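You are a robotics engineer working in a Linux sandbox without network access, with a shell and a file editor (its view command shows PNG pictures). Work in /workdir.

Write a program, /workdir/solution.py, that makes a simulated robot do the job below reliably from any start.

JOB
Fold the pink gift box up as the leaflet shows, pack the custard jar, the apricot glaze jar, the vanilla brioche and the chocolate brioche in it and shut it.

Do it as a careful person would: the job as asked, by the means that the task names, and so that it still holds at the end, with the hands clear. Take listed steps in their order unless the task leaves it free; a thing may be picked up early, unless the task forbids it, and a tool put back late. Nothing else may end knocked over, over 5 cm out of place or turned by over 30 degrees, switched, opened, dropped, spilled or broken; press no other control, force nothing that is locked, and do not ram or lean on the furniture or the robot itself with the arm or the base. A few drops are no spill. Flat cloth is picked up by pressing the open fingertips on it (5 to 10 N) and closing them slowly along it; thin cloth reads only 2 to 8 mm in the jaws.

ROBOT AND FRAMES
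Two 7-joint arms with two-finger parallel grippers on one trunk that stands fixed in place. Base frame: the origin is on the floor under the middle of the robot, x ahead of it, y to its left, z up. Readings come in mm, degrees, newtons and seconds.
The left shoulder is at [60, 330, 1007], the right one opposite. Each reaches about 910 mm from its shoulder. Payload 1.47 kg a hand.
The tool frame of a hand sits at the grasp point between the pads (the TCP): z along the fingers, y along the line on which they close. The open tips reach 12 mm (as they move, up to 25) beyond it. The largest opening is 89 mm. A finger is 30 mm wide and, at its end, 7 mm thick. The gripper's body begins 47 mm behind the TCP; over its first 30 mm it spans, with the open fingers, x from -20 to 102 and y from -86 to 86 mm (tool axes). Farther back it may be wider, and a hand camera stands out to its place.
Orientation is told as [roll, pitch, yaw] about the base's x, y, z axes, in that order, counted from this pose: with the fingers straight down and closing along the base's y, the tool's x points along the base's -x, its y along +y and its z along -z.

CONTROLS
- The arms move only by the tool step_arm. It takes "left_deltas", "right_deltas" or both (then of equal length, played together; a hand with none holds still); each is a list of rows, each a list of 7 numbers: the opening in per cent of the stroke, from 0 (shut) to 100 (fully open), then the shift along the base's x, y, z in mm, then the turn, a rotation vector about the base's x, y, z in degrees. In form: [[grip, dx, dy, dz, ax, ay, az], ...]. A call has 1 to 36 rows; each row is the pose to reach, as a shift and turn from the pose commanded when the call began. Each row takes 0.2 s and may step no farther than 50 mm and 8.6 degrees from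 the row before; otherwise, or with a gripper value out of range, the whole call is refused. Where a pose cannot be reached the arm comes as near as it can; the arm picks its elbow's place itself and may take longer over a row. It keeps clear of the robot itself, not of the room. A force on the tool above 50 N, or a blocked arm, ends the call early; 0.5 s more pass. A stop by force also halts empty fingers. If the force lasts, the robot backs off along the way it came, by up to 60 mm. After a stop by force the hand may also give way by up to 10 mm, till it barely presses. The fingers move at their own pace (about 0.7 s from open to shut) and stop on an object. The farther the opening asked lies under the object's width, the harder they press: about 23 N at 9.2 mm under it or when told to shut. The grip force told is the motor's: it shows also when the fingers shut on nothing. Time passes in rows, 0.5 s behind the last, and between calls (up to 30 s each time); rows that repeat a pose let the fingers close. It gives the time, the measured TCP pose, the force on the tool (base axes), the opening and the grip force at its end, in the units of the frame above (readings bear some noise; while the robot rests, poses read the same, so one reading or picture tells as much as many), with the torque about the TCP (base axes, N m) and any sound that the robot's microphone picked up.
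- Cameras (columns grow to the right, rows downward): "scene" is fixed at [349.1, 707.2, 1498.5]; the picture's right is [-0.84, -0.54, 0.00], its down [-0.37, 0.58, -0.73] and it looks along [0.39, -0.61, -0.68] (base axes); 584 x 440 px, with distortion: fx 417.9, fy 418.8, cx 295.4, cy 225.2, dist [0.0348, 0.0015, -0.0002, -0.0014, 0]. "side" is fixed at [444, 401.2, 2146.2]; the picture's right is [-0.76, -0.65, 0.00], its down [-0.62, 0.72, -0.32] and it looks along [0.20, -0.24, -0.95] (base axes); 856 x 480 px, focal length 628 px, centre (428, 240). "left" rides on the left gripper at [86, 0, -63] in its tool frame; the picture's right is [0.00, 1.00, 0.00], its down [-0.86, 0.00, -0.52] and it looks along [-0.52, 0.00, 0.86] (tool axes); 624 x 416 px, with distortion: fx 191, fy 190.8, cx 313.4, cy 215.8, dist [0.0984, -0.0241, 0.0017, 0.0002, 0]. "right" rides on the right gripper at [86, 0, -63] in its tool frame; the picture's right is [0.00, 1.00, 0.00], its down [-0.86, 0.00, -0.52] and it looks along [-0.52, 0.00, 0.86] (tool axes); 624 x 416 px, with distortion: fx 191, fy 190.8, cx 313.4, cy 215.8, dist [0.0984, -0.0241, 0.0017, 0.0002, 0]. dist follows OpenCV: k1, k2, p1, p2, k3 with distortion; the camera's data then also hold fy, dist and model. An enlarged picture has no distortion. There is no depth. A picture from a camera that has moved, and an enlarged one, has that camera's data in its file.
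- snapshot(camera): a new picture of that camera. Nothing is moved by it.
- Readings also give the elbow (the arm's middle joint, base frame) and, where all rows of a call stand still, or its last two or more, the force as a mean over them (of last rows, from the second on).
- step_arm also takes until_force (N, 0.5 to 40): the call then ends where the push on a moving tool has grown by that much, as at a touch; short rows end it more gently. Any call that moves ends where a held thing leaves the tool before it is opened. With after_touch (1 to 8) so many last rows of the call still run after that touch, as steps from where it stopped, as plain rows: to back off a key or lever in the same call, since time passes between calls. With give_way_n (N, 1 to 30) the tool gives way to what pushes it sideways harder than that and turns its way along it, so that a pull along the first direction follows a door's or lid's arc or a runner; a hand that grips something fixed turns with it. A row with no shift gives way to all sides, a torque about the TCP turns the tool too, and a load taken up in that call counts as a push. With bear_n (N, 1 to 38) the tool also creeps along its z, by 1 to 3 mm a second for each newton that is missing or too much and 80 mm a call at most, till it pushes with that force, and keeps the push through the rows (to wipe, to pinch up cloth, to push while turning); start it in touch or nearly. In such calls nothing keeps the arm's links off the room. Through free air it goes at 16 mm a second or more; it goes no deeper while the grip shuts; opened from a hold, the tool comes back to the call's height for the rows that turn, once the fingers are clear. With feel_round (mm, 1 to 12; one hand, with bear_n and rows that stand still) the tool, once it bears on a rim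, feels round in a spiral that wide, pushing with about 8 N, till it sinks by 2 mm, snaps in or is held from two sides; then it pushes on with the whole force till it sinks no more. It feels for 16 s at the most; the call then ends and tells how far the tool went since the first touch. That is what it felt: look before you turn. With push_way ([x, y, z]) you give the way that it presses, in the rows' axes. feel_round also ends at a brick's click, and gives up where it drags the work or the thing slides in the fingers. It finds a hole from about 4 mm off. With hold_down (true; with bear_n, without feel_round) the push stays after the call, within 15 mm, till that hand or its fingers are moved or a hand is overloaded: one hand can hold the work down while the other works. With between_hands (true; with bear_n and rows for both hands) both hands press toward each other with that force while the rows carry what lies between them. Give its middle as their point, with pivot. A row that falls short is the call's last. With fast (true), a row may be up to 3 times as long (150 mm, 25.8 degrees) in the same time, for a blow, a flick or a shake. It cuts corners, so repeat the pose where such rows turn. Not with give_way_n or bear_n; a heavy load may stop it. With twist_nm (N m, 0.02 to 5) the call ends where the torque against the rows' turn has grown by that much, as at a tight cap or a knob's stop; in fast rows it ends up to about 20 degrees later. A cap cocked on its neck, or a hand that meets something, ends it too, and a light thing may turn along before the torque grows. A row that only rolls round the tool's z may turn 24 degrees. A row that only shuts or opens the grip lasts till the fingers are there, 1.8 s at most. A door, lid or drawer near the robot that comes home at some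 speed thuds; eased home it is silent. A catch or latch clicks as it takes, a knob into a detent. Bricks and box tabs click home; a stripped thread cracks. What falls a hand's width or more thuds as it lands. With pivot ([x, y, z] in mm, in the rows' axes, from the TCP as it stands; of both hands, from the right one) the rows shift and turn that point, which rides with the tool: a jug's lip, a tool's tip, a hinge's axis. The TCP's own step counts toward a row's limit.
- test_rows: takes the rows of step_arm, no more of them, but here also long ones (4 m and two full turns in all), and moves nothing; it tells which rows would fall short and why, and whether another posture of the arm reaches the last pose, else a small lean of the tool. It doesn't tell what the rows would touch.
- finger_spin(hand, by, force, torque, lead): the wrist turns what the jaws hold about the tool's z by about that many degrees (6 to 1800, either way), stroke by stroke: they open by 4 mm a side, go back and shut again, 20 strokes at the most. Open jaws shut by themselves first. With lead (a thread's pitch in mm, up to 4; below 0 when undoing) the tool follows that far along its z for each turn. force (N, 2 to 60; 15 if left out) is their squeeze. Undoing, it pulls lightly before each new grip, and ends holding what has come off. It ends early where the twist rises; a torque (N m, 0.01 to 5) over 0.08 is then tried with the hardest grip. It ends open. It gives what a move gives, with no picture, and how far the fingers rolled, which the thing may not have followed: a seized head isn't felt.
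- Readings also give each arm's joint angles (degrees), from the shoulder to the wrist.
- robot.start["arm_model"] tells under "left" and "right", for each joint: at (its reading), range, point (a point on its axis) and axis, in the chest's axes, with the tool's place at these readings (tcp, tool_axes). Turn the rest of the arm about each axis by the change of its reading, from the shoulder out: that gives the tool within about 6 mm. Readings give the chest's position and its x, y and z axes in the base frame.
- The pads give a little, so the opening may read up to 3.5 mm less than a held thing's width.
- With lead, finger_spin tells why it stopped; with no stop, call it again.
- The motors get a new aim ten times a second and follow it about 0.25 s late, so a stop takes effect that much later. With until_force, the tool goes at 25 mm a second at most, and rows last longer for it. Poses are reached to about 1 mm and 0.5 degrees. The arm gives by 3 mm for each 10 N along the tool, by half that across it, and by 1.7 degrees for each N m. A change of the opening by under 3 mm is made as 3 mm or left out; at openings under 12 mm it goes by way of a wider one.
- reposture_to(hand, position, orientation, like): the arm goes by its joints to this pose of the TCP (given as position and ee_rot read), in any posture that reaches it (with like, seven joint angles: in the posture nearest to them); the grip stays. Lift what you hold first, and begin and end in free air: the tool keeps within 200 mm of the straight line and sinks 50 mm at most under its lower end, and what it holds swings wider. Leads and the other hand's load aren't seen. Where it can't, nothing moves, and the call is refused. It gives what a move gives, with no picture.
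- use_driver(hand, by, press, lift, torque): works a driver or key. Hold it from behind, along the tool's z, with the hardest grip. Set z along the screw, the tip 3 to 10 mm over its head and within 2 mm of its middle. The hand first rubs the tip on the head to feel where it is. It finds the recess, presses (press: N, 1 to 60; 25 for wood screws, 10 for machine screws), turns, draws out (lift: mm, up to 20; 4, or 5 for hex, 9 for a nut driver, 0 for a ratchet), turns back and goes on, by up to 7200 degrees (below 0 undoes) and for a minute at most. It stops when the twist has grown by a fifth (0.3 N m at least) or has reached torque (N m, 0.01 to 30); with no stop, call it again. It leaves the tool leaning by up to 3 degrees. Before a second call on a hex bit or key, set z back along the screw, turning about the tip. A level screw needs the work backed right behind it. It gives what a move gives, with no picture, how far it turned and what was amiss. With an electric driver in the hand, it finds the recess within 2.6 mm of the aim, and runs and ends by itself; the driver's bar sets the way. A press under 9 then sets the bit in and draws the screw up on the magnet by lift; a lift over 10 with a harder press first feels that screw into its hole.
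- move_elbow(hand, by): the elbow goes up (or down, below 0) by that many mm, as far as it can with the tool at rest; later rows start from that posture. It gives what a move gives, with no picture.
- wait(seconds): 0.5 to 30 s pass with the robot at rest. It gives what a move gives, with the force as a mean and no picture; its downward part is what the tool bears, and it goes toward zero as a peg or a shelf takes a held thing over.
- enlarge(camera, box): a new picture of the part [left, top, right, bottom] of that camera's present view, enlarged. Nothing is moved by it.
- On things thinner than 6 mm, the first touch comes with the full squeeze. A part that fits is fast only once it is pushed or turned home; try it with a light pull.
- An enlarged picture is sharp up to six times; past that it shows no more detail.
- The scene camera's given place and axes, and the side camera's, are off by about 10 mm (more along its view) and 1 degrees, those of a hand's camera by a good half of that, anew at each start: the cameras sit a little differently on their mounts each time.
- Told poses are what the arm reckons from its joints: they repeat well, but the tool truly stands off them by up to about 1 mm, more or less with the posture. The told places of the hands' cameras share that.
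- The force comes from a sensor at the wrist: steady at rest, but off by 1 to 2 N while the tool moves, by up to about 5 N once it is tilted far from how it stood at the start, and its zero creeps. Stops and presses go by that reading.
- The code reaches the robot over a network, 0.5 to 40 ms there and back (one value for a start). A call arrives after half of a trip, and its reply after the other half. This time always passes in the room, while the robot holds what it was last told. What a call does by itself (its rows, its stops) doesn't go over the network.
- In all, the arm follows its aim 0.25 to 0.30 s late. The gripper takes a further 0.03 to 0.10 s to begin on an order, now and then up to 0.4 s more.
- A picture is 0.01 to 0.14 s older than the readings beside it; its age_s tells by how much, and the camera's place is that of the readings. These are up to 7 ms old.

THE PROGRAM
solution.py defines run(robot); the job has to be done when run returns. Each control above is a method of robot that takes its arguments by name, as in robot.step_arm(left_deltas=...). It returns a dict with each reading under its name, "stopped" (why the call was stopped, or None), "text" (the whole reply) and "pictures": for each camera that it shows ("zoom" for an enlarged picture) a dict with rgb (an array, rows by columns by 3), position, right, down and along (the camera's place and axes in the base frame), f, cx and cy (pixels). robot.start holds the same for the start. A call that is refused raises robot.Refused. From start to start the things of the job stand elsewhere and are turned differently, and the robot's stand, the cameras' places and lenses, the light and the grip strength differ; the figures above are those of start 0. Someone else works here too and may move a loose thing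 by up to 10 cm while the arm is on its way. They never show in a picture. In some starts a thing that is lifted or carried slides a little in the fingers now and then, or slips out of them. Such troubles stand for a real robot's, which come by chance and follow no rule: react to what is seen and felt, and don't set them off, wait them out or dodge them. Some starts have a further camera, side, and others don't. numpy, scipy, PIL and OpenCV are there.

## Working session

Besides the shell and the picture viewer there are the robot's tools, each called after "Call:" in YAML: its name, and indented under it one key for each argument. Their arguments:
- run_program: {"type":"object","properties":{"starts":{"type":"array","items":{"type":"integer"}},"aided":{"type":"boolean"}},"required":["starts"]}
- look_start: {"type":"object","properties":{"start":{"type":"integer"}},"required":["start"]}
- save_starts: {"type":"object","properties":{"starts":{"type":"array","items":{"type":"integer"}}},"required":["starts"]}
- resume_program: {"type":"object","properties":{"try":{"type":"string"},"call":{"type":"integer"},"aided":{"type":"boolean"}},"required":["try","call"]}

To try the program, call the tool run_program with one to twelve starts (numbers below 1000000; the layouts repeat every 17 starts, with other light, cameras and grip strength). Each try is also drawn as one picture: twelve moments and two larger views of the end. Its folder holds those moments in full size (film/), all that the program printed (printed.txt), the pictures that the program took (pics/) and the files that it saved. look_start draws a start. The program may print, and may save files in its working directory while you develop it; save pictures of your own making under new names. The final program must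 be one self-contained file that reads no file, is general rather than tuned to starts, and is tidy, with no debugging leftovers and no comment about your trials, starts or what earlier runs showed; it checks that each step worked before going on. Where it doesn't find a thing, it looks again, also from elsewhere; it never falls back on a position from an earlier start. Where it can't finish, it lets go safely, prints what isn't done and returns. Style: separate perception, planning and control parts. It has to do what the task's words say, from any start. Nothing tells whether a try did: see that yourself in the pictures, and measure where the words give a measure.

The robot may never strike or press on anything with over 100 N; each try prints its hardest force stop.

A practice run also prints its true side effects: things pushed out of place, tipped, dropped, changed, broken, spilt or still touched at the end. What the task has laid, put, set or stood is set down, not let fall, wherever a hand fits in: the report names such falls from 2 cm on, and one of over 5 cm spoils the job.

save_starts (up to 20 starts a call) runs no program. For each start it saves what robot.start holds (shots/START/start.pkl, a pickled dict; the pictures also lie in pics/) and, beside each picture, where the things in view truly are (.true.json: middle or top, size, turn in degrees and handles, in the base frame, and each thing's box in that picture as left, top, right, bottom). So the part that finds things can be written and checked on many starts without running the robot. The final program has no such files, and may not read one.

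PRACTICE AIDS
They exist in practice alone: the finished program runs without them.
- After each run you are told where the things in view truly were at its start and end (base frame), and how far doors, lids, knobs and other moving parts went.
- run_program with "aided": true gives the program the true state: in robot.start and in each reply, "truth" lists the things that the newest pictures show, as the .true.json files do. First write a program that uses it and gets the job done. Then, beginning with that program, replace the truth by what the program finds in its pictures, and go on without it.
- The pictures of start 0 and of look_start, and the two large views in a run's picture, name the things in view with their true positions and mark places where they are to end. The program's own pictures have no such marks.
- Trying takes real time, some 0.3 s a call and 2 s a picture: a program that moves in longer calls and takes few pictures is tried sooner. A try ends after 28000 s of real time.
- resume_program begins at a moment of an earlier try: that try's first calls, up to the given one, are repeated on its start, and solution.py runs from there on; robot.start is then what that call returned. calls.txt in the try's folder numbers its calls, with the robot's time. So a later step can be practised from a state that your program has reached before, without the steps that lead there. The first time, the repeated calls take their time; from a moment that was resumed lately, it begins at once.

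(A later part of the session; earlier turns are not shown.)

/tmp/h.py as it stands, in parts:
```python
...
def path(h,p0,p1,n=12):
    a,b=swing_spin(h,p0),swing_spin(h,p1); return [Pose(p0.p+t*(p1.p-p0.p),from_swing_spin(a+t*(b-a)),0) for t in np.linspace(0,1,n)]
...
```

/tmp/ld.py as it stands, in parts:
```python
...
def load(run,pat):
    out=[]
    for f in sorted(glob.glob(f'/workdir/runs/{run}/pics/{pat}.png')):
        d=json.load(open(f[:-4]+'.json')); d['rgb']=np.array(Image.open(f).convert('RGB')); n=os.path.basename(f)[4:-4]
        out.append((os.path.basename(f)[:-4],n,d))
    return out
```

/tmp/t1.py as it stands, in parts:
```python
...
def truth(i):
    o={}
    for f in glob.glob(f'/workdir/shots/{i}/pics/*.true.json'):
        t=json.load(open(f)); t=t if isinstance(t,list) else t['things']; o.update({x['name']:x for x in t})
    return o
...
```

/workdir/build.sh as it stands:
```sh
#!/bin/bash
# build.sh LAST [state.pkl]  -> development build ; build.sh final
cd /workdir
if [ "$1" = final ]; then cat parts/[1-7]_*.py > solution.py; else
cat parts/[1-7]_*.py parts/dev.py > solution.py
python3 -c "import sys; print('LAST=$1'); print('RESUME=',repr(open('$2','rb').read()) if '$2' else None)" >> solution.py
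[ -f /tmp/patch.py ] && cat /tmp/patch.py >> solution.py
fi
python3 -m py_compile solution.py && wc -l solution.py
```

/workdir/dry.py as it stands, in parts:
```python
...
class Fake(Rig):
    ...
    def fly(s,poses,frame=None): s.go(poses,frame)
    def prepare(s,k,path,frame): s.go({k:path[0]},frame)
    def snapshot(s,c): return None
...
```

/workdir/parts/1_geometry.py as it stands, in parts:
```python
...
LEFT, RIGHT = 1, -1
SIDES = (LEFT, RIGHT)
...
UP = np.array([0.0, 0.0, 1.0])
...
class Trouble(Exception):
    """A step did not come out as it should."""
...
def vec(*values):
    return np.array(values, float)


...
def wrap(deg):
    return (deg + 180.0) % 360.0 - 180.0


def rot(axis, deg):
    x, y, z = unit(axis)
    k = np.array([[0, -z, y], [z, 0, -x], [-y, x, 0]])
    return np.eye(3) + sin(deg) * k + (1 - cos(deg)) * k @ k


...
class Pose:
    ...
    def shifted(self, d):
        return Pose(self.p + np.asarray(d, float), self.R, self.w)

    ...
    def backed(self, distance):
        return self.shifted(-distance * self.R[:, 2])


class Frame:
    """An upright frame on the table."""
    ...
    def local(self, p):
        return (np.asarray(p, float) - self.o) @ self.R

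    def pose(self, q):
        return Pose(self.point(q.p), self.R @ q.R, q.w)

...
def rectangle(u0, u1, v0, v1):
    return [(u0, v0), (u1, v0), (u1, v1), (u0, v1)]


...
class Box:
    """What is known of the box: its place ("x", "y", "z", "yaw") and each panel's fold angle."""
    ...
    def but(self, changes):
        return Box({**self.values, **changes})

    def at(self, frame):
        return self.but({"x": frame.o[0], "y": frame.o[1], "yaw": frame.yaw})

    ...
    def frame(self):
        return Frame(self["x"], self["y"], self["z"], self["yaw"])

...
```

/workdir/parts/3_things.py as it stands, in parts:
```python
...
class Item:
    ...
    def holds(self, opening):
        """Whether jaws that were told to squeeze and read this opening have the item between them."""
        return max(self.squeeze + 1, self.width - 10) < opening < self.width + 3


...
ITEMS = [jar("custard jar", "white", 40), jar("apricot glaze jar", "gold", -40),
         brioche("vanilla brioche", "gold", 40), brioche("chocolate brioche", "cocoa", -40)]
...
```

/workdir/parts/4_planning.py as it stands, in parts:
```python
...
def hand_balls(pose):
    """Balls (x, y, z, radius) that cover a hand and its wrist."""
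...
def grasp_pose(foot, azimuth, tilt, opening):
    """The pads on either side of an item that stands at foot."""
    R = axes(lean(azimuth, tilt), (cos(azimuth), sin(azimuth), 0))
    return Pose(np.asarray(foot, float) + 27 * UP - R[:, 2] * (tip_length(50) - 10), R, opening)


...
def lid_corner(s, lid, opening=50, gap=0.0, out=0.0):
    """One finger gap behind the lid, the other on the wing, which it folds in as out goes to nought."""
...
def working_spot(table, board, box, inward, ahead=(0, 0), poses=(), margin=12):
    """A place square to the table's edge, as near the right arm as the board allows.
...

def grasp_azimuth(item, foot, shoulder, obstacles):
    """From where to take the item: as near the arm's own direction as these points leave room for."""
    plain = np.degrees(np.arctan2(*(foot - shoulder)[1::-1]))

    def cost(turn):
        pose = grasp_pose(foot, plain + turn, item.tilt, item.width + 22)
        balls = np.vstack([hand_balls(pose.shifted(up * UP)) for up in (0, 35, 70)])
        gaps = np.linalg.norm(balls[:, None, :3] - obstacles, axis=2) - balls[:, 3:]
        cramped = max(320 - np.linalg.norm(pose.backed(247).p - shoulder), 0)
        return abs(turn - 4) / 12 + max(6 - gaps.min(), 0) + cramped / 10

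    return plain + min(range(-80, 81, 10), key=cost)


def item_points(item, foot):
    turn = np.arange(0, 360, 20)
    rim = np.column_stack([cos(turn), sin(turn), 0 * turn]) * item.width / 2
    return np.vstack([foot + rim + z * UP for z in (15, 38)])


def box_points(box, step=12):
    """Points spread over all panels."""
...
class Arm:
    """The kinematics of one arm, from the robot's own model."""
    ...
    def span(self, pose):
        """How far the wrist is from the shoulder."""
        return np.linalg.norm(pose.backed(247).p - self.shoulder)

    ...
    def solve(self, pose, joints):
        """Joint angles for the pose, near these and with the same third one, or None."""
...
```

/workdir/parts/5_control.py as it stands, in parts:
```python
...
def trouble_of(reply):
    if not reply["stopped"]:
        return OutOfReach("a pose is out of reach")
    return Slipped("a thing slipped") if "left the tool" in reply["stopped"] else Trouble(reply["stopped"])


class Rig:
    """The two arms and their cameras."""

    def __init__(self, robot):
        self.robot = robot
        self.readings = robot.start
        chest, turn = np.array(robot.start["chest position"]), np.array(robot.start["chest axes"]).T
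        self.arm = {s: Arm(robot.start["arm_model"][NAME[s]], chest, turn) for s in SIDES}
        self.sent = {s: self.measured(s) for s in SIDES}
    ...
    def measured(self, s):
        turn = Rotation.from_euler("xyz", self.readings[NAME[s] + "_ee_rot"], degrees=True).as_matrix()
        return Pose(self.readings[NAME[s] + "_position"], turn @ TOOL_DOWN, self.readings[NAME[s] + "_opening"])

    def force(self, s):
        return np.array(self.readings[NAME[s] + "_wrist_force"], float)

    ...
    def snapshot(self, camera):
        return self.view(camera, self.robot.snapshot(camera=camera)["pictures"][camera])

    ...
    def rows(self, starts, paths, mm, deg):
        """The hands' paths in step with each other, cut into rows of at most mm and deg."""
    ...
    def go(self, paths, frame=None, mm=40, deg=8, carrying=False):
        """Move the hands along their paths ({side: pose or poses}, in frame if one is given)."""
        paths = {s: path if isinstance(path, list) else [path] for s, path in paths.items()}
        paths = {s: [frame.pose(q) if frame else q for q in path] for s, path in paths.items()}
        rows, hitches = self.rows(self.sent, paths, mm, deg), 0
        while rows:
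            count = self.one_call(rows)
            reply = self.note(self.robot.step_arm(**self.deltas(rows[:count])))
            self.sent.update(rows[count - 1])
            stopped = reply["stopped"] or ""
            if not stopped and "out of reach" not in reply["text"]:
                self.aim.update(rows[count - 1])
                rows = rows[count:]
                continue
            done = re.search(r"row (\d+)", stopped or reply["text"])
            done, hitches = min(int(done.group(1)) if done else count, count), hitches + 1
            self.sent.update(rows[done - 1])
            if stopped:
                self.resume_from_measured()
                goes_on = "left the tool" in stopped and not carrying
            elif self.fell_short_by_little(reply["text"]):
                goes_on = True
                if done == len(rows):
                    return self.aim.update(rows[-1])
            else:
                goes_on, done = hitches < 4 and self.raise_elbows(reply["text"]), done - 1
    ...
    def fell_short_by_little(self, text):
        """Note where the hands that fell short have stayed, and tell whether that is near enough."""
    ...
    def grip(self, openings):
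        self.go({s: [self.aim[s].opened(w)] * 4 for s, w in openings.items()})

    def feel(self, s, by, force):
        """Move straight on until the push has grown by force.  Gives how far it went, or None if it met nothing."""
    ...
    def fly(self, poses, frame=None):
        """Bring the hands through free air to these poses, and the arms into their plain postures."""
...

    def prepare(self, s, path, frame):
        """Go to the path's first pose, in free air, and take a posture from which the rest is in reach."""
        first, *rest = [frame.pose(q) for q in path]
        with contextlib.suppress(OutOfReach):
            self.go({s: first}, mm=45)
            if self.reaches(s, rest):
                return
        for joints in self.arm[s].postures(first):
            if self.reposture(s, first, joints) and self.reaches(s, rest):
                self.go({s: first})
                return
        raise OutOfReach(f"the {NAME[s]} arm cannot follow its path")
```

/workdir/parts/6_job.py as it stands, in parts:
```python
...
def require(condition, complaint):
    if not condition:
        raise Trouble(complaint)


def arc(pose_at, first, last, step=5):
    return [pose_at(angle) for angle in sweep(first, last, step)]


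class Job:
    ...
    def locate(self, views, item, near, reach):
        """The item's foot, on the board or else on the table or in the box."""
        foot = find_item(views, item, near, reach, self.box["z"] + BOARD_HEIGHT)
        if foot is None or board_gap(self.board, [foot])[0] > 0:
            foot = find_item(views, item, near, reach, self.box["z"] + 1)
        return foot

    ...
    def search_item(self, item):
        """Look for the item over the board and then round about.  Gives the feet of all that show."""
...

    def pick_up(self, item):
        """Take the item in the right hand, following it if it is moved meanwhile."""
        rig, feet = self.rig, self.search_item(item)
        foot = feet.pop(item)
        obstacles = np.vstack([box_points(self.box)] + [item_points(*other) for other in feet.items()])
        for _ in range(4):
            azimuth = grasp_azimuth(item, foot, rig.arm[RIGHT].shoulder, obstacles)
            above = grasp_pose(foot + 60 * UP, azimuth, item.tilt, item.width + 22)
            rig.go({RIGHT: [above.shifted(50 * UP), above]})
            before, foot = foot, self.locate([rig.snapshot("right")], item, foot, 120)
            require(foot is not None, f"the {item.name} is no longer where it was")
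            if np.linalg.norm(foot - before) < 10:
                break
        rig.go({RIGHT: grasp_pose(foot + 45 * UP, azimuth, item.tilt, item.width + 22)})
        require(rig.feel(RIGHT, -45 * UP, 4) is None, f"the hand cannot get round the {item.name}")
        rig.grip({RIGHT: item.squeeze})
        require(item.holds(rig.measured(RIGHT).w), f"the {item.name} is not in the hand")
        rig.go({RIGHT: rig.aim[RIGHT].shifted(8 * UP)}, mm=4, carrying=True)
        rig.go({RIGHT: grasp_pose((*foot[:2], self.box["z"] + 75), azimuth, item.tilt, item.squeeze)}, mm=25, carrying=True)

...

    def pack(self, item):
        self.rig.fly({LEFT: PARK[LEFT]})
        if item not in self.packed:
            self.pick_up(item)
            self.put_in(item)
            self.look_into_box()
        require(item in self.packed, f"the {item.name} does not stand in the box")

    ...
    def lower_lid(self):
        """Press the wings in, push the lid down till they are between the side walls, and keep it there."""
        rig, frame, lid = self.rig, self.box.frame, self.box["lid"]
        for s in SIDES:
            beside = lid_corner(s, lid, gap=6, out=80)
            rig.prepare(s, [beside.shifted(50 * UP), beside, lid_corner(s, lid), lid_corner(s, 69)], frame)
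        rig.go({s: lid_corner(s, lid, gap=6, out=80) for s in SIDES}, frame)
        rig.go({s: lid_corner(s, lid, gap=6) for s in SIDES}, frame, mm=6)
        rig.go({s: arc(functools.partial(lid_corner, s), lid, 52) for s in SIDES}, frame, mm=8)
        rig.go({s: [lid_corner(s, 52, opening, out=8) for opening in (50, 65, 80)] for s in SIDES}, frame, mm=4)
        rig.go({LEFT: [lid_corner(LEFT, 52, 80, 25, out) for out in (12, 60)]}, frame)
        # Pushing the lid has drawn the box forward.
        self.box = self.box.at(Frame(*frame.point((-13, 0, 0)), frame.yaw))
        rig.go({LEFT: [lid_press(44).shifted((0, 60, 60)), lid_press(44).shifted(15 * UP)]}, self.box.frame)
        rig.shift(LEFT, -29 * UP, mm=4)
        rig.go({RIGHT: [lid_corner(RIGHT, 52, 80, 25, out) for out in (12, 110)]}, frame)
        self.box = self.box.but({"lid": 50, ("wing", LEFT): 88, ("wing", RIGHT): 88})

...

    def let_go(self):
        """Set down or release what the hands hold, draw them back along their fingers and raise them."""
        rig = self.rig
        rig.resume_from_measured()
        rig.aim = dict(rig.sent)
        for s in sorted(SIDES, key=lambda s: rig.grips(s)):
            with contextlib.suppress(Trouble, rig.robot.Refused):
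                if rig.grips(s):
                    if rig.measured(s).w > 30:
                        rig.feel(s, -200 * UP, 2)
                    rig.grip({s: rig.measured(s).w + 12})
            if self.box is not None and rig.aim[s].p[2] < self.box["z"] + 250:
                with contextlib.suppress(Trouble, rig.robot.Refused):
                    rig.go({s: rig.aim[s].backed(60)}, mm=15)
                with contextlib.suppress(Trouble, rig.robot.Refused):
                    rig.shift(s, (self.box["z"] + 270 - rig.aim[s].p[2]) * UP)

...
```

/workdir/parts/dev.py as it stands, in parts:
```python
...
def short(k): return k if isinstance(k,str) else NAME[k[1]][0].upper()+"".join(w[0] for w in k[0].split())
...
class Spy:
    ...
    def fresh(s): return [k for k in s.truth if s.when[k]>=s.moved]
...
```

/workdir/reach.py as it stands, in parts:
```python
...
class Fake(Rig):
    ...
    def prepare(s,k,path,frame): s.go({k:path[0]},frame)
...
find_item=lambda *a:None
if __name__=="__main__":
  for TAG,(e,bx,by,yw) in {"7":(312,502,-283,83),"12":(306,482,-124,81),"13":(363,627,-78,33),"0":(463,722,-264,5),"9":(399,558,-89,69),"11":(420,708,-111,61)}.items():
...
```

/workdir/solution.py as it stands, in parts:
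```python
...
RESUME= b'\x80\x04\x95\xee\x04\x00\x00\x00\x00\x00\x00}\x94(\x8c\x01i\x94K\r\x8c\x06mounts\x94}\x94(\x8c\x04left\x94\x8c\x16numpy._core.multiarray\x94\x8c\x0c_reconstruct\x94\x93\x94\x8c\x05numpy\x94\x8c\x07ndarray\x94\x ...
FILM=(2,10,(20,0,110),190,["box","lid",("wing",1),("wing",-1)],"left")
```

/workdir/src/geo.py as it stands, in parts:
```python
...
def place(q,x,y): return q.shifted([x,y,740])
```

View /workdir/view/s.png

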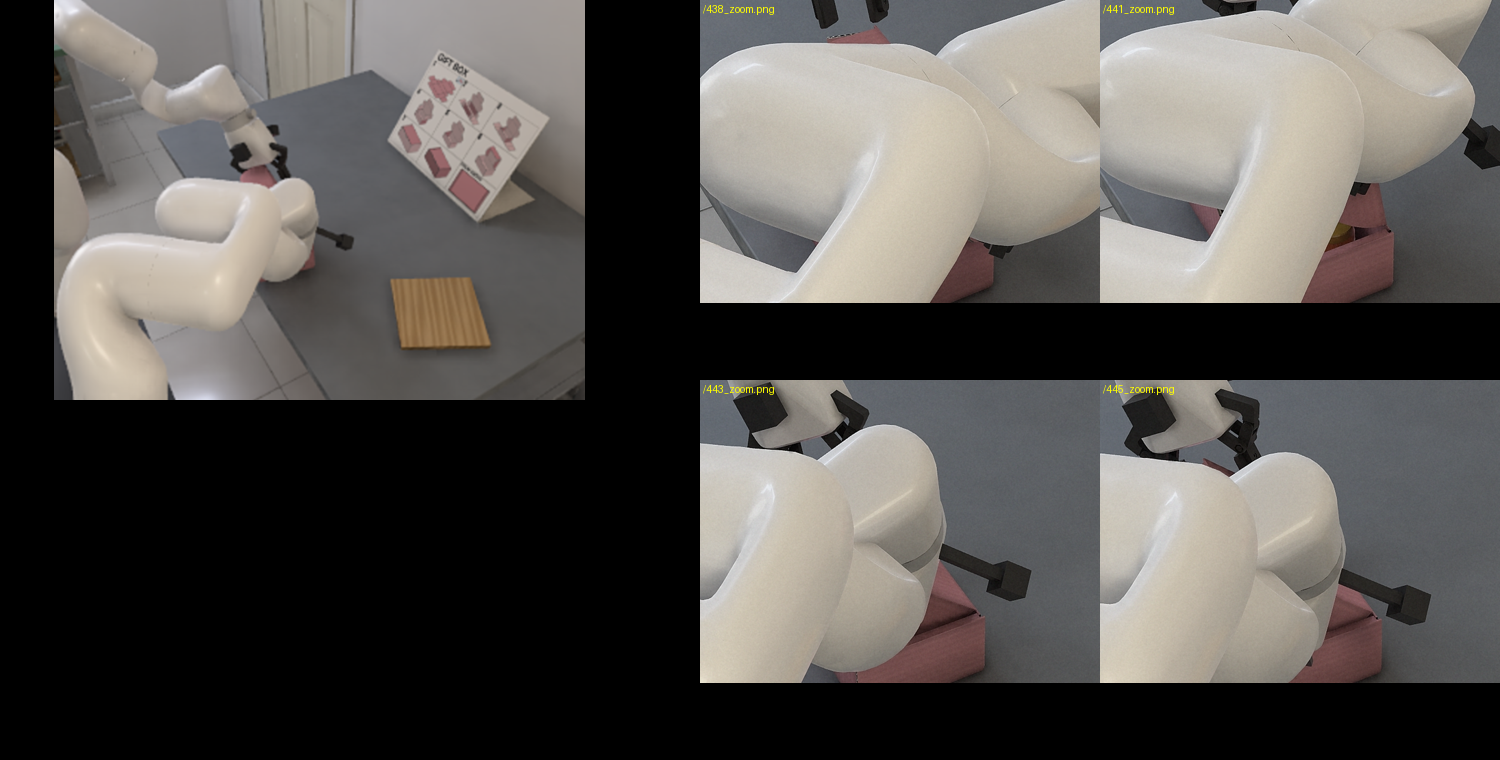

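```bash
cd /workdir; cat > /tmp/patch.py <<'E'
def run(robot):
    job=Job(Spy(robot)); d=pickle.loads(RESUME); job.rig.mounts=d["mounts"]; job.box=Box(d["box"]); rig=job.rig; frame=job.box.frame; sp=rig.robot
    def show(tag):
        for c in ("left","right","scene","side"):
            try: sp.snapshot(camera=c)
            except Exception: pass
        print(tag,{short(k) if k!="box" else k:(round(sp.truth[k]["now"]) if k!="box" else (sp.truth[k]["centre"],sp.truth[k]["yaw"]+90,sp.truth[k].get("tilt"))) for k in sp.fresh() if k in("box","lid","tuck",("wing",1),("wing",-1))},*[np.round(rig.force(s)) for s in SIDES],*[np.round(frame.local(rig.measured(s).p)) for s in SIDES],*[rig.measured(s).w for s in SIDES])
    show("a")
    for opening in (50,65,80):
        rig.go({s: lid_corner(s, 52, opening, out=8) for s in SIDES}, frame, mm=4); show(opening)
E
./build.sh 14 runs/082_start11/state13.pkl
```

```text
1946 solution.py
```

Call:
resume_program:
  try: "082_start11"
  call: 391
  aided: true

```text
start 11: the program crashed; ended at 843 s after 10 calls; force stops 1, the hardest at 54 N; side effects: giftbox lid is still touched; giftbox flap is still touched; giftbox right dust is still touched; giftbox left dust is still touched; picture: runs/085_start11/film.png
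truly, at the start (base frame, mm): pink gift box middle [550.0, 340.0, 741.0], turned -107.0 degrees; custard jar middle [769.0, -93.0, 774.0], turned 61.0 degrees; pink gift box inside top [554.0, 339.0, 743.0], turned -107.0 degrees; apricot glaze jar middle [647.0, -128.0, 774.0], turned 61.0 degrees; vanilla brioche middle [725.0, -172.0, 774.0], turned -119.0 degrees; chocolate brioche middle [691.0, -50.0, 774.0], turned -119.0 degrees; pink gift box right front ear middle [418.0, 246.0, 741.0], turned to -0.0 degrees (shut 90.0, open 0.0); pink gift box right wall top middle [497.0, 170.0, 741.0], turned to 0.0 degrees (shut 90.0, open 0.0); pink gift box right outer wall middle [509.0, 207.0, 741.0], turned to 0.0 degrees (shut 90.0, open 0.0); pink gift box right inner wall middle [486.0, 134.0, 741.0], turned to 0.0 degrees (shut 90.0, open 0.0); pink gift box front wall middle [455.0, 370.0, 741.0], turned to 0.0 degrees (shut 90.0, open 0.0); pink gift box right back ear middle [605.0, 188.0, 741.0], turned to 0.0 degrees (shut 90.0, open 0.0); pink gift box back wall middle [645.0, 310.0, 741.0], turned to -0.0 degrees (shut 90.0, open 0.0); pink gift box left front ear middle [495.0, 492.0, 741.0], turned to -0.0 degrees (shut 90.0, open 0.0); pink gift box right lid wing middle [704.0, 167.0, 741.0], turned to 0.0 degrees (shut 90.0, open 0.0)
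truly, at the end (base frame, mm): pink gift box middle [493.0, 247.0, 742.0], turned -100.0 degrees; custard jar middle [534.0, 282.0, 765.0], turned 36.0 degrees; vanilla brioche middle [476.0, 290.0, 765.0], turned -141.0 degrees; pink gift box right lid wing middle [497.0, 135.0, 865.0], turned to 48.4 degrees (shut 90.0, open 0.0); pink gift box left lid wing middle [525.0, 324.0, 864.0], turned to 115.2 degrees (shut 90.0, open 0.0); pink gift box right wall top middle [477.0, 148.0, 812.0], turned to 94.9 degrees (shut 90.0, open 0.0); pink gift box lid middle [534.0, 240.0, 871.0], turned to 18.9 degrees (shut 90.0, open 0.0); pink gift box left wall top middle [510.0, 346.0, 812.0], turned to 92.6 degrees (shut 90.0, open 0.0); pink gift box tuck flap middle [483.0, 249.0, 920.0], turned to 87.8 degrees (shut 90.0, open 0.0); pink gift box right outer wall middle [476.0, 145.0, 777.0], turned to 89.7 degrees (shut 90.0, open 0.0); pink gift box right inner wall middle [477.0, 152.0, 777.0], turned to 84.9 degrees (shut 90.0, open 0.0); pink gift box left inner wall middle [509.0, 342.0, 777.0], turned to 86.8 degrees (shut 90.0, open 0.0); pink gift box left outer wall middle [511.0, 349.0, 777.0], turned to 89.6 degrees (shut 90.0, open 0.0); pink gift box back wall middle [556.0, 237.0, 777.0], turned to 91.0 degrees (shut 90.0, open 0.0); pink gift box front wall middle [430.0, 258.0, 777.0], turned to 90.1 degrees (shut 90.0, open 0.0); small serving board middle [708.0, -111.0, 746.0], turned 61.0 degrees
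truly, parts that move: pink gift box right front ear turns from 90 (shut) to 0 (open) degrees: -0 at the start, -0 to -0 on the way, -0 at the end; pink gift box right wall top turns from 90 (shut) to 0 (open) degrees: 0 at the start, 0 to 96.2 on the way, 94.9 at the end; pink gift box right outer wall turns from 90 (shut) to 0 (open) degrees: 0 at the start, 0 to 89.7 on the way, 89.7 at the end; pink gift box right inner wall turns from 90 (shut) to 0 (open) degrees: 0 at the start, 0 to 86.2 on the way, 84.9 at the end; pink gift box front wall turns from 90 (shut) to 0 (open) degrees: 0 at the start, 0 to 90.1 on the way, 90.1 at the end; pink gift box right back ear turns from 90 (shut) to 0 (open) degrees: 0 at the start, 0 to 0 on the way, 0 at the end; pink gift box back wall turns from 90 (shut) to 0 (open) degrees: -0 at the start, -0 to 91.1 on the way, 91 at the end; pink gift box left front ear turns from 90 (shut) to 0 (open) degrees: -0 at the start, -0 to -0 on the way, -0 at the end
a {'box': ([501.0, 244.0, 742.0], -9.0, 0), 'Rw': 59, 'Lw': 129, 'lid': 22, 'tuck': 87} [ 7.  0. 22.] [ 3. -4.  7.] [ -2.  92. 147.] [ -9. -92. 136.] 50.2 50.9
   F #6 L1946 [  6 -11  45] [5 1 5]
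50 {'box': ([498.0, 244.0, 742.0], -9.0, 0), 'Rw': 58, 'Lw': 127, 'lid': 22, 'tuck': 87} [  6. -11.  45.] [5. 1. 5.] [ -6.  92. 145.] [-12. -94. 133.] 50.2 51.3
   #11 step stopped in row 3 (left hand): the force on the tool passed its limit at 54 N (the readings are from after the stop); 
Traceback (most recent call last):
  File "solution.py", line 1946, in run
    rig.go({s: lid_corner(s, 52, opening, out=8) for s in SIDES}, frame, mm=4); show(opening)
    ~~~~~~^^^^^^^^^^^^^^^^^^^^^^^^^^^^^^^^^^^^^^^^^^^^^^^^^^^^^^^^^^^^^^^^^^^^
  File "solution.py", line 1210, in go
    raise trouble_of(reply)
<run_path>.Trouble: stopped in row 3 (left hand): the force on the tool passed its limit at 54 N (the readings are from after the stop); the commanded pose is now the measured one
```

```bash
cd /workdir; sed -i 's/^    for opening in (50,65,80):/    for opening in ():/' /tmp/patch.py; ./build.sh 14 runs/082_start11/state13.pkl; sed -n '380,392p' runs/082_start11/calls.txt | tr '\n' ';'
```

```text
1946 solution.py
380 824.5 s step_arm;381 825.8 s reposture_to;382 825.8 s snapshot;383 825.9 s snapshot;384 825.9 s enlarge;385 829.5 s step_arm;386 829.5 s test_rows;387 833.1 s step_arm;388 833.1 s test_rows;389 834.1 s step_arm;390 837.6 s step_arm;391 840.7 s step_arm;392 842.8 s step_arm;
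```

Call:
resume_program:
  try: "082_start11"
  call: 389
  aided: true

```text
start 11: the program ran to its end; ended at 834 s after 4 calls; force stops 0; side effects: none; picture: runs/086_start11/film.png
truly, at the start (base frame, mm): pink gift box middle [550.0, 340.0, 741.0], turned -107.0 degrees; custard jar middle [769.0, -93.0, 774.0], turned 61.0 degrees; pink gift box inside top [554.0, 339.0, 743.0], turned -107.0 degrees; apricot glaze jar middle [647.0, -128.0, 774.0], turned 61.0 degrees; vanilla brioche middle [725.0, -172.0, 774.0], turned -119.0 degrees; chocolate brioche middle [691.0, -50.0, 774.0], turned -119.0 degrees; pink gift box right front ear middle [418.0, 246.0, 741.0], turned to -0.0 degrees (shut 90.0, open 0.0); pink gift box right wall top middle [497.0, 170.0, 741.0], turned to 0.0 degrees (shut 90.0, open 0.0); pink gift box right outer wall middle [509.0, 207.0, 741.0], turned to 0.0 degrees (shut 90.0, open 0.0); pink gift box right inner wall middle [486.0, 134.0, 741.0], turned to 0.0 degrees (shut 90.0, open 0.0); pink gift box front wall middle [455.0, 370.0, 741.0], turned to 0.0 degrees (shut 90.0, open 0.0); pink gift box right back ear middle [605.0, 188.0, 741.0], turned to 0.0 degrees (shut 90.0, open 0.0); pink gift box back wall middle [645.0, 310.0, 741.0], turned to -0.0 degrees (shut 90.0, open 0.0); pink gift box left front ear middle [495.0, 492.0, 741.0], turned to -0.0 degrees (shut 90.0, open 0.0); pink gift box right lid wing middle [704.0, 167.0, 741.0], turned to 0.0 degrees (shut 90.0, open 0.0)
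truly, at the end (base frame, mm): pink gift box middle [532.0, 216.0, 741.0], turned -93.0 degrees; vanilla brioche middle [512.0, 257.0, 765.0], turned -135.0 degrees; chocolate brioche middle [509.0, 179.0, 765.0], turned -147.0 degrees; pink gift box right lid wing middle [565.0, 101.0, 872.0], turned to 35.7 degrees (shut 90.0, open 0.0); pink gift box left lid wing middle [574.0, 327.0, 872.0], turned to 37.3 degrees (shut 90.0, open 0.0); pink gift box right wall top middle [528.0, 116.0, 812.0], turned to 93.4 degrees (shut 90.0, open 0.0); pink gift box left wall top middle [537.0, 316.0, 812.0], turned to 92.7 degrees (shut 90.0, open 0.0); pink gift box right outer wall middle [528.0, 112.0, 777.0], turned to 89.6 degrees (shut 90.0, open 0.0); pink gift box left outer wall middle [537.0, 319.0, 777.0], turned to 89.6 degrees (shut 90.0, open 0.0); pink gift box right inner wall middle [528.0, 120.0, 777.0], turned to 86.1 degrees (shut 90.0, open 0.0); pink gift box left inner wall middle [537.0, 312.0, 777.0], turned to 86.7 degrees (shut 90.0, open 0.0); pink gift box tuck flap middle [542.0, 215.0, 936.0], turned to 78.9 degrees (shut 90.0, open 0.0); pink gift box lid middle [585.0, 214.0, 874.0], turned to 10.4 degrees (shut 90.0, open 0.0); pink gift box back wall middle [596.0, 213.0, 777.0], turned to 89.9 degrees (shut 90.0, open 0.0); pink gift box front wall middle [468.0, 219.0, 777.0], turned to 90.1 degrees (shut 90.0, open 0.0); small serving board middle [708.0, -111.0, 746.0], turned 61.0 degrees
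truly, parts that move: pink gift box right front ear turns from 90 (shut) to 0 (open) degrees: -0 at the start, -0 to -0 on the way, -0 at the end; pink gift box right wall top turns from 90 (shut) to 0 (open) degrees: 0 at the start, 0 to 93.4 on the way, 93.4 at the end; pink gift box right outer wall turns from 90 (shut) to 0 (open) degrees: 0 at the start, 0 to 89.6 on the way, 89.6 at the end; pink gift box right inner wall turns from 90 (shut) to 0 (open) degrees: 0 at the start, 0 to 86.1 on the way, 86.1 at the end; pink gift box front wall turns from 90 (shut) to 0 (open) degrees: 0 at the start, 0 to 90.1 on the way, 90.1 at the end; pink gift box right back ear turns from 90 (shut) to 0 (open) degrees: 0 at the start, 0 to 0 on the way, 0 at the end; pink gift box back wall turns from 90 (shut) to 0 (open) degrees: -0 at the start, -0 to 89.9 on the way, 89.9 at the end; pink gift box left front ear turns from 90 (shut) to 0 (open) degrees: -0 at the start, -0 to -0 on the way, -0 at the end
a {'box': ([532.0, 216.0, 741.0], -3.0, 0), 'Rw': 36, 'Lw': 37, 'tuck': 79, 'lid': 10} [-1. -1.  0.] [ 0. -0.  0.] [ 50. 170. 176.] [  47. -171.  176.] 49.8 49.8
```

```bash
cd /workdir; rm /tmp/patch.py; python3 - <<'E'
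p='parts/6_job.py'; s=open(p).read()
old=s[s.index('            beside = lid_corner(s, lid, gap=6, out=80)'):s.index('        rig.go({s: [lid_corner(s, 52, opening')]
new='''            beside = lid_corner(s, lid, gap=16, out=80)
            rig.prepare(s, [beside.shifted(50 * UP), beside, lid_corner(s, lid), lid_corner(s, 69)], frame)
        rig.go({s: lid_corner(s, lid, gap=16, out=80) for s in SIDES}, frame)
        rig.go({s: [lid_corner(s, lid, gap=16, out=26), lid_corner(s, lid, gap=6)] for s in SIDES}, frame, mm=6)
        rig.go({s: arc(functools.partial(lid_corner, s), lid, 52) for s in SIDES}, frame, mm=8)
        require(all(np.linalg.norm(rig.force(s)) < 12 for s in SIDES), "the wings do not go in between the walls")
'''
s=s.replace(old,new); open(p,'w').write(s)
E
./build.sh final; sed -n 1,25p reach.py | cut -c1-220; ls shots/12 shots/12/pics; python3 - <<'E'
import json
d=json.load(open('/workdir/shots/12/pics/000_scene.true.json')); print(str(d)[:500])
E
sed -n '246,262p' runs/082_start12/calls.txt | tr '\n' ';'
```

```text
1860 solution.py
"offline: joint comfort of every move for several edges and boards"
import sys,glob,pickle,inspect,numpy as np
code=''.join(open(f).read() for f in sorted(glob.glob('/workdir/parts/[1-6]_*.py'))); exec(compile(code,'sol','exec'))
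LINES=code.split('\n'); ONLY=sys.argv[1:]; OUT={}
st=pickle.load(open('/workdir/shots/0/start.pkl','rb'))
chest, turn = np.array(st["chest position"]), np.array(st["chest axes"]).T
ARM={k: Arm(st["arm_model"][NAME[k]], chest, turn) for k in SIDES}
def plain(k,q):
    "J4 and J6 with the elbow up; stretch as a negative J4"
    a=ARM[k]; reach=q.backed(247).p-a.shoulder; az=np.degrees(np.arctan2(reach[1],reach[0])); keep=a.range; a.range=keep*0+(-400,400); r=[]
    for roll,bend in ((0,70),(0,-40),(100,50),(-100,50)):
        j=a.solve(q,(az,10,0,100,roll,bend,0))
        if j is not None and j[3]>20 and abs(wrap(j[0]-az))<90 and -95<j[5]<178: r.append(j)
    a.range=keep
    return min(r,key=lambda j:abs(j[4])) if r else None
class Fake(Rig):
    def __init__(s): s.readings=st; s.arm=ARM; s.sent=dict(PARK); s.aim=dict(PARK); s.clicks=0; s.on=False
    def measured(s,k): return s.sent[k]
    def go(s,paths,frame=None,mm=40,deg=8,carrying=False):
        for k,path in paths.items():
            path=[frame.pose(q) if frame else q for q in (path if isinstance(path,list) else [path])]
            s.sent[k]=s.aim[k]=path[-1]
            if not s.on: continue
            fr=[f for f in inspect.stack(0) if f.filename=='sol' and isinstance(f.frame.f_locals.get('self'),Job)][0]
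            for q in path[::len(path)//4+1]+path[-1:]:
shots/12:
pics
start.pkl

shots/12/pics:
000_left.json
000_left.png
000_left.true.json
000_right.json
000_right.png
000_right.true.json
000_scene.json
000_scene.png
000_scene.true.json
000_side.json
000_side.png
000_side.true.json
{'time_s': 0.0, 'things': [{'name': 'pink gift box', 'centre': [475.0, 268.0, 741.0], 'size': [206.0, 128.0, 3.0], 'yaw': -102.0, 'tilt': 0, 'foot_top_z': [740.0, 743.0], 'box': [247, 215, 390, 329]}, {'name': 'custard jar', 'centre': [445.0, -73.0, 774.0], 'size': [45.0, 45.0, 44.0], 'yaw': 171.0, 'tilt': 0, 'foot_top_z': [752.0, 796.0], 'box': [416, 133, 443, 164]}, {'name': 'pink gift box inside', 'top': [479.0, 267.0, 743.0], 'size': [162.0, 101.0], 'yaw': -102.0}, {'name': 'apricot glaze ja
246 568.4 s step_arm;247 569.9 s reposture_to;248 571.6 s step_arm;249 571.6 s snapshot;250 574.1 s step_arm;251 574.1 s snapshot;252 575.0 s step_arm;253 580.1 s step_arm;254 581.9 s step_arm;255 582.9 s step_arm;256 584.1 s step_arm;257 586.7 s step_arm;258 587.6 s move_elbow;259 590.5 s step_arm;260 592.0 s step_arm;261 593.6 s step_arm;262 595.9 s step_arm;
```

```bash
cd /workdir; cat > /tmp/pk.py <<'E'
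import sys,glob,pickle,json,numpy as np
code=''.join(open(f).read() for f in sorted(glob.glob('/workdir/parts/[1-6]_*.py'))); exec(compile(code,'sol','exec'))
np.set_printoptions(precision=0,suppress=True)
st=pickle.load(open('/workdir/shots/0/start.pkl','rb'))
chest, turn = np.array(st["chest position"]), np.array(st["chest axes"]).T
A=Arm(st["arm_model"]["right"], chest, turn)
EDGE={0:463,1:408,2:321,3:360,4:362,5:461,6:320,7:312,8:362,9:412,10:370,11:410,12:306,13:363,14:364,15:422,16:310}
FOLD={"front":89.5,"back":89.5,"lid":-8,**{(p,s):90 for p in("outer","top","inner","front ear","back ear") for s in SIDES}}
def plain(q):
    reach=q.backed(247).p-A.shoulder; az=np.degrees(np.arctan2(reach[1],reach[0])); keep=A.range; A.range=keep*0+(-400,400); r=[]
    for roll,bend in ((0,70),(0,-40),(100,50),(-100,50)):
        j=A.solve(q,(az,10,0,100,roll,bend,0))
        if j is not None and j[3]>20 and abs(wrap(j[0]-az))<90 and -95<j[5]<178: r.append(j)
    A.range=keep
    return min(r,key=lambda j:abs(j[4])) if r else None
def layout(n):
    T={}
    for f in glob.glob(f'/workdir/shots/{n}/pics/*.true.json'):
        for t in json.load(open(f))['things']: T[t['name']]=t
    feet={it:vec(*T[it.name]['centre'][:2],752) for it in ITEMS}
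    c=np.mean(list(feet.values()),axis=0)[:2]; yaw=T['custard jar']['yaw']
    board=np.array(rectangle(-90,90,-90,90))@rot(UP,yaw)[:2,:2].T+c
    table=Frame(EDGE[n],0,740,0); box=Box({"z":740,**FOLD})
    box=box.at(working_spot(table,board,box.but({("top",RIGHT):0,("inner",RIGHT):0}),118,(490,490),margin=85))
    return feet,board,box
if __name__=='__main__':
  print(A.range.T)
  for n in range(17):
    feet,board,box=layout(n); o=f"{n} box {box.frame.o[:2]}"
    for it in ITEMS:
        foot=feet.pop(it); obs=np.vstack([box_points(box)]+[item_points(*x) for x in feet.items()])
        az=grasp_azimuth(it,foot,A.shoulder,obs); q=grasp_pose(foot+110*UP,az,it.tilt,60)
        g=grasp_pose(foot,az,it.tilt,it.width+22); balls=np.vstack([hand_balls(g.shifted(up*UP)) for up in (0,35,70)]); gap=(np.linalg.norm(balls[:,None,:3]-obs,axis=2)-balls[:,3:]).min()
        j=plain(q); o+=f" | {foot[:2]} az{az:.0f} gap{gap:.0f} sp{A.span(q):.0f} {j[[1,4,5]] if j is not None else None}"
    print(o)
E
python3 /tmp/pk.py
```

```text
[[-175. -116. -175.   -3. -175.  -95. -175.]
 [ 175.  118.  175.  181.  175.  178.  175.]]
0 box [581. 120.] | [ 673. -223.] az10 gap9 sp462 [17. -0. -4.] | [ 771. -304.] az2 gap8 sp550 [30. -0.  4.] | [ 762. -215.] az9 gap44 sp613 [34. -0. 31.] | [ 681. -313.] az2 gap205 sp525 [18. -0. 22.]
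1 box [526. 160.] | [ 520. -201.] az26 gap16 sp325 [  0. -85. -18.] | [ 647. -213.] az11 gap6 sp439 [13. -0. -6.] | [ 589. -144.] az19 gap35 sp466 [ 8. -0. 18.] | [ 577. -271.] az7 gap211 sp427 [ 1.  0. 16.]
2 box [490. 220.] | [641. -63.] az35 gap6 sp483 [20. 56.  4.] | [ 556. -158.] az19 gap15 sp367 [  2.  -0. -10.] | [ 646. -153.] az17 gap36 sp516 [16. -0. 21.] | [551. -69.] az28 gap90 sp461 [ 7. -0. 18.]
3 box [490. 225.] | [516. -78.] az29 gap6 sp363 [  1.  -0. -11.] | [ 627. -139.] az19 gap12 sp439 [13. -0. -6.] | [602. -52.] az27 gap49 sp513 [16. -0. 21.] | [ 541. -164.] az19 gap181 sp416 [-1.  0. 16.]
4 box [490. 210.] | [ 574. -136.] az31 gap6 sp394 [ 7. 79.  2.] | [ 447. -139.] az-14 gap22 sp332 [-13. -68.  31.] | [ 512. -201.] az16 gap47 sp379 [-8.  0. 15.] | [509. -74.] az30 gap82 sp424 [ 0.  0. 16.]
5 box [579. 135.] | [ 618. -290.] az4 gap8 sp401 [ 7. -0. -9.] | [ 623. -163.] az17 gap17 sp428 [12. -0. -7.] | [ 557. -224.] az12 gap85 sp415 [-1.  0. 16.] | [ 684. -229.] az9 gap140 sp535 [20. -0. 23.]
6 box [490. 120.] | [ 476. -360.] az46 gap10 sp345 [-13.  61.  41.] | [ 377. -280.] az89 gap15 sp345 [-16.  43.  66.] | [ 386. -369.] az73 gap81 sp348 [-21.  30.  56.] | [ 467. -270.] az18 gap202 sp326 [-20.  14.  17.]
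7 box [490. 120.] | [ 463. -233.] az64 gap18 sp342 [-13.  61.  41.] | [ 541. -333.] az10 gap17 sp328 [  1. -86. -18.] | [ 552. -244.] az10 gap54 sp407 [-3.  0. 16.] | [ 452. -323.] az41 gap244 sp337 [-20.  35.  32.]
8 box [490. 120.] | [ 641. -337.] az-1 gap7 sp422 [11. -0. -7.] | [ 658. -211.] az11 gap17 sp450 [15. -0. -5.] | [ 587. -266.] az7 gap86 sp437 [ 3. -0. 17.] | [ 713. -282.] az4 gap209 sp557 [23. -0. 25.]
9 box [530. 235.] | [617. -63.] az26 gap8 sp458 [16. -0. -5.] | [ 500. -115.] az26 gap29 sp333 [ -4.  -0. -11.] | [ 584. -147.] az19 gap37 sp460 [ 7. -0. 18.] | [533. -31.] az32 gap67 sp465 [ 8. -0. 18.]
10 box [490. 120.] | [ 576. -208.] az13 gap17 sp372 [  3.  -0. -10.] | [ 547. -332.] az-0 gap7 sp330 [ -4.  -0. -12.] | [ 623. -284.] az5 gap49 sp470 [ 9. -0. 18.] | [ 499. -255.] az10 gap176 sp355 [-13.   0.  15.]
11 box [528. 210.] | [769. -93.] az18 gap8 sp586 [36. -0.  8.] | [ 647. -128.] az19 gap28 sp461 [17. -0. -5.] | [ 725. -172.] az13 gap39 sp586 [29. -0. 27.] | [691. -50.] az24 gap58 sp592 [30. -0. 28.]
12 box [490. 195.] | [445. -73.] az54 gap16 sp322 [-9. 83. 11.] | [ 520. -175.] az19 gap17 sp329 [ -5.  -0. -12.] | [534. -86.] az27 gap47 sp439 [ 3. -0. 17.] | [ 431. -162.] az54 gap171 sp338 [-18.  32.  26.]
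13 box [490. 245.] | [689. -92.] az21 gap7 sp512 [24. -0. -0.] | [565. -65.] az28 gap13 sp411 [ 9. -0. -8.] | [ 613. -141.] az19 gap55 sp489 [12. -0. 19.] | [640. -16.] az28 gap55 sp562 [24. -0. 25.]
14 box [490. 185.] | [ 646. -121.] az20 gap6 sp462 [17. -0. -4.] | [ 541. -192.] az16 gap20 sp343 [ -2.  -0. -11.] | [ 629. -209.] az12 gap34 sp486 [11. -0. 19.] | [ 558. -104.] az24 gap87 sp453 [ 6. -0. 17.]
15 box [540. 120.] | [ 660. -205.] az12 gap12 sp453 [15. -0. -5.] | [ 770. -268.] az5 gap7 sp552 [31. -0.  4.] | [ 747. -181.] az12 gap41 sp605 [32. -0. 30.] | [ 683. -292.] az3 gap189 sp528 [18. -0. 22.]
16 box [490. 225.] | [576. -79.] az26 gap17 sp415 [10. -0. -8.] | [ 593. -206.] az13 gap8 sp389 [ 5. -0. -9.] | [ 647. -134.] az18 gap47 sp522 [17. -0. 22.] | [ 521. -151.] az21 gap178 sp402 [-3.  0. 15.]
```

```bash
cd /workdir; python3 - <<'E'
p='parts/4_planning.py'; s=open(p).read()
s=s.replace('''def grasp_azimuth(item, foot, shoulder, obstacles):
    """From where to take the item: as near the arm's own direction as these points leave room for."""''','''def grasp_azimuths(item, foot, shoulder, obstacles):
    """From where to take the item, the best first: as near the arm's own direction as these points allow."""''')
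s=s.replace('''    return plain + min(range(-80, 81, 10), key=cost)
''','''    return [plain + turn for turn in sorted(range(-80, 81, 10), key=cost)[:4]]


def carry_path(item, foot, azimuth, frame):
    """From above the item's foot round the front of the open lid, to just above its place in the box at frame."""
    u, v = item.slot
    lifted = grasp_pose((*foot[:2], frame.o[2] + 75), azimuth, item.tilt, item.squeeze)
    aside = lifted.shifted(frame.R @ (0, min(-240 - frame.local(lifted.p)[1], 0), 3))
    route = [(-25, -220, 88), (-25, v, 88), (min(u, 21), v, 80), (u, v, 52), (u, v, 15)]
    return [lifted, aside] + [frame.pose(grasp_pose(p, 0, item.tilt, item.squeeze)) for p in route]
''')
open(p,'w').write(s)
p='parts/5_control.py'; s=open(p).read()
s=s.replace('''    def prepare(self, s, path, frame):''','''    def prepare(self, s, path, frame=None):''').replace('''        first, *rest = [frame.pose(q) for q in path]''','''        first, *rest = [frame.pose(q) if frame else q for q in path]''')
open(p,'w').write(s)
p='parts/6_job.py'; s=open(p).read()
a=s.index('    def pick_up(self, item):'); b=s.index('    def pack(self, item):')
s=s[:a]+'''    def hover_over(self, item, foot, obstacles):
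        """Bring the open hand above the item, so that it can also carry it to its place.  Gives the azimuth."""
        rig = self.rig
        for azimuth in grasp_azimuths(item, foot, rig.arm[RIGHT].shoulder, obstacles):
            down = [grasp_pose(foot + z * UP, azimuth, item.tilt, item.width + 22) for z in (110, 60, 0)]
            with contextlib.suppress(OutOfReach):
                rig.prepare(RIGHT, down + carry_path(item, foot, azimuth, self.box.frame))
                rig.go({RIGHT: down[1]})
                return azimuth
        raise Trouble(f"the {item.name} is out of reach")

    def pick_up(self, item):
        """Take the item in the right hand, following it if it is moved meanwhile.  Gives its way to the box."""
        rig, feet = self.rig, self.search_item(item)
        foot = feet.pop(item)
        obstacles = np.vstack([box_points(self.box)] + [item_points(*other) for other in feet.items()])
        for _ in range(4):
            azimuth = self.hover_over(item, foot, obstacles)
            before, foot = foot, self.locate([rig.snapshot("right")], item, foot, 120)
            require(foot is not None, f"the {item.name} is no longer where it was")
            if np.linalg.norm(foot - before) < 10:
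                break
        rig.go({RIGHT: grasp_pose(foot + 45 * UP, azimuth, item.tilt, item.width + 22)})
        require(rig.feel(RIGHT, -45 * UP, 4) is None, f"the hand cannot get round the {item.name}")
        rig.grip({RIGHT: item.squeeze})
        require(item.holds(rig.measured(RIGHT).w), f"the {item.name} is not in the hand")
        rig.go({RIGHT: rig.aim[RIGHT].shifted(8 * UP)}, mm=4, carrying=True)
        return carry_path(item, foot, azimuth, self.box.frame)

    def put_in(self, item, path):
        """Carry the item along the path and set it down.  If the arm cannot follow, take it back."""
        rig, (u, v) = self.rig, item.slot
        rig.go({RIGHT: path[0]}, mm=25, carrying=True)
        try:
            rig.go({RIGHT: path[1:]}, mm=30, carrying=True)
        except OutOfReach:
            rig.go({RIGHT: [rig.aim[RIGHT].shifted((path[2].p - rig.aim[RIGHT].p) * UP), *path[2::-1]]}, mm=30)
            raise
        require(item.holds(rig.measured(RIGHT).w), f"the {item.name} has slipped from the hand")
        rig.feel(RIGHT, -28 * UP, 2)
        rig.grip({RIGHT: item.width + 9})
        away = [grasp_pose(p, 0, item.tilt, item.width + 9) for p in ((u - 10, v, 55), (-40, v, 110))]
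        rig.go({RIGHT: away}, self.box.frame)

'''+s[b:]
s=s.replace('''            self.pick_up(item)
            self.put_in(item)
''','''            self.put_in(item, self.pick_up(item))
''')
open(p,'w').write(s)
E
sed -i 's/grasp_azimuth(it,foot,A.shoulder,obs)/grasp_azimuths(it,foot,A.shoulder,obs)[0]/' /tmp/pk.py
echo "RETRY=True" > /tmp/patch.py; ./build.sh 14; python3 dry.py 2>&1 | tail -5 | cut -c1-200
```

```text
1958 solution.py
    ~~~~^^
  File "sol", line 1718, in pack
  File "sol", line 1688, in pick_up
  File "sol", line 1677, in hover_over
TypeError: Fake.prepare() missing 1 required positional argument: 'frame'
```

```bash
cd /workdir; python3 - <<'E'
p='parts/6_job.py'; s=open(p).read()
s=s.replace('''        """Carry the item along the path and set it down.  If the arm cannot follow, take it back."""
''','''        """Carry the item along the path and set it down at its end."""
''')
a=s.index('        rig.go({RIGHT: path[0]}, mm=25'); b=s.index('        require(item.holds(rig.measured(RIGHT).w), f"the {item.name} has slipped')
s=s[:a]+'        rig.go({RIGHT: path}, mm=28, carrying=True)\n'+s[b:]
s=s.replace('''                    if rig.measured(s).w > 30:
                        rig.feel(s, -200 * UP, 2)
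''','''                    if rig.measured(s).w > 30:
                        self.set_down(s)
''')
s=s.replace('''    def let_go(self):
''','''    def set_down(self, s):
        """Lower what the hand holds till it stands, if need be from another posture of the arm."""
        try:
            self.rig.feel(s, -200 * UP, 2)
        except OutOfReach:
            self.rig.fly({s: self.rig.aim[s].shifted(60 * UP)})
            self.rig.feel(s, -200 * UP, 2)

    def let_go(self):
''')
open(p,'w').write(s)
p='parts/5_control.py'; s=open(p).read()
s=s.replace('''            done = re.search(r"row (\\d+)", stopped or reply["text"])
            done, hitches = min(int(done.group(1)) if done else count, count), hitches + 1
''','''            done, hitches = last_row(reply, count), hitches + 1
''')
s=s.replace('''class Rig:''','''def last_row(reply, count):
    """The number of the row in which a call of count rows has ended early."""
    row = re.search(r"row (\\d+)", reply["stopped"] or reply["text"])
    return min(int(row.group(1)), count) if row else count


class Rig:''')
s=s.replace('''        stopped = reply["stopped"]
        gone = (self''','''        stopped = reply["stopped"]
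        if not stopped and "out of reach" in reply["text"]:
            self.sent.update(rows[last_row(reply, len(rows)) - 1])
            little = self.fell_short_by_little(reply["text"])
            self.aim[s] = self.sent[s]
            if not little:
                raise trouble_of(reply)
            return None
        gone = (self''')
open(p,'w').write(s)
E
sed -i 's/def prepare(s,k,path,frame)/def prepare(s,k,path,frame=None)/' dry.py reach.py; grep -n "def prepare" dry.py; ./build.sh 14; python3 dry.py 2>&1 | tail -5 | cut -c1-200
```

```text
46:    def prepare(s,k,path,frame=None): s.go({k:path[0]},frame)
1973 solution.py
  rig.shift(RIGHT, frame.R @ (-40, -20, 20), mm=10)                      r.f tuck:-1 | r.link tuck:5
  rig.go({LEFT: arc(press, lid, 84, 3)}, self.box.frame, mm=4)           l.f lid:-1 | l.link lid:3
  require(rig.feel(LEFT, -24 * UP, 10) is not None, "the lid does not co l.f lid:-1 | l.link lid:-1 | l.body lid:6
  rig.shift(LEFT, 20 * UP, mm=5)                                         l.f lid:-1 | l.link lid:4
  rig.shift(LEFT, 100 * UP)                                              l.f lid:-1
```

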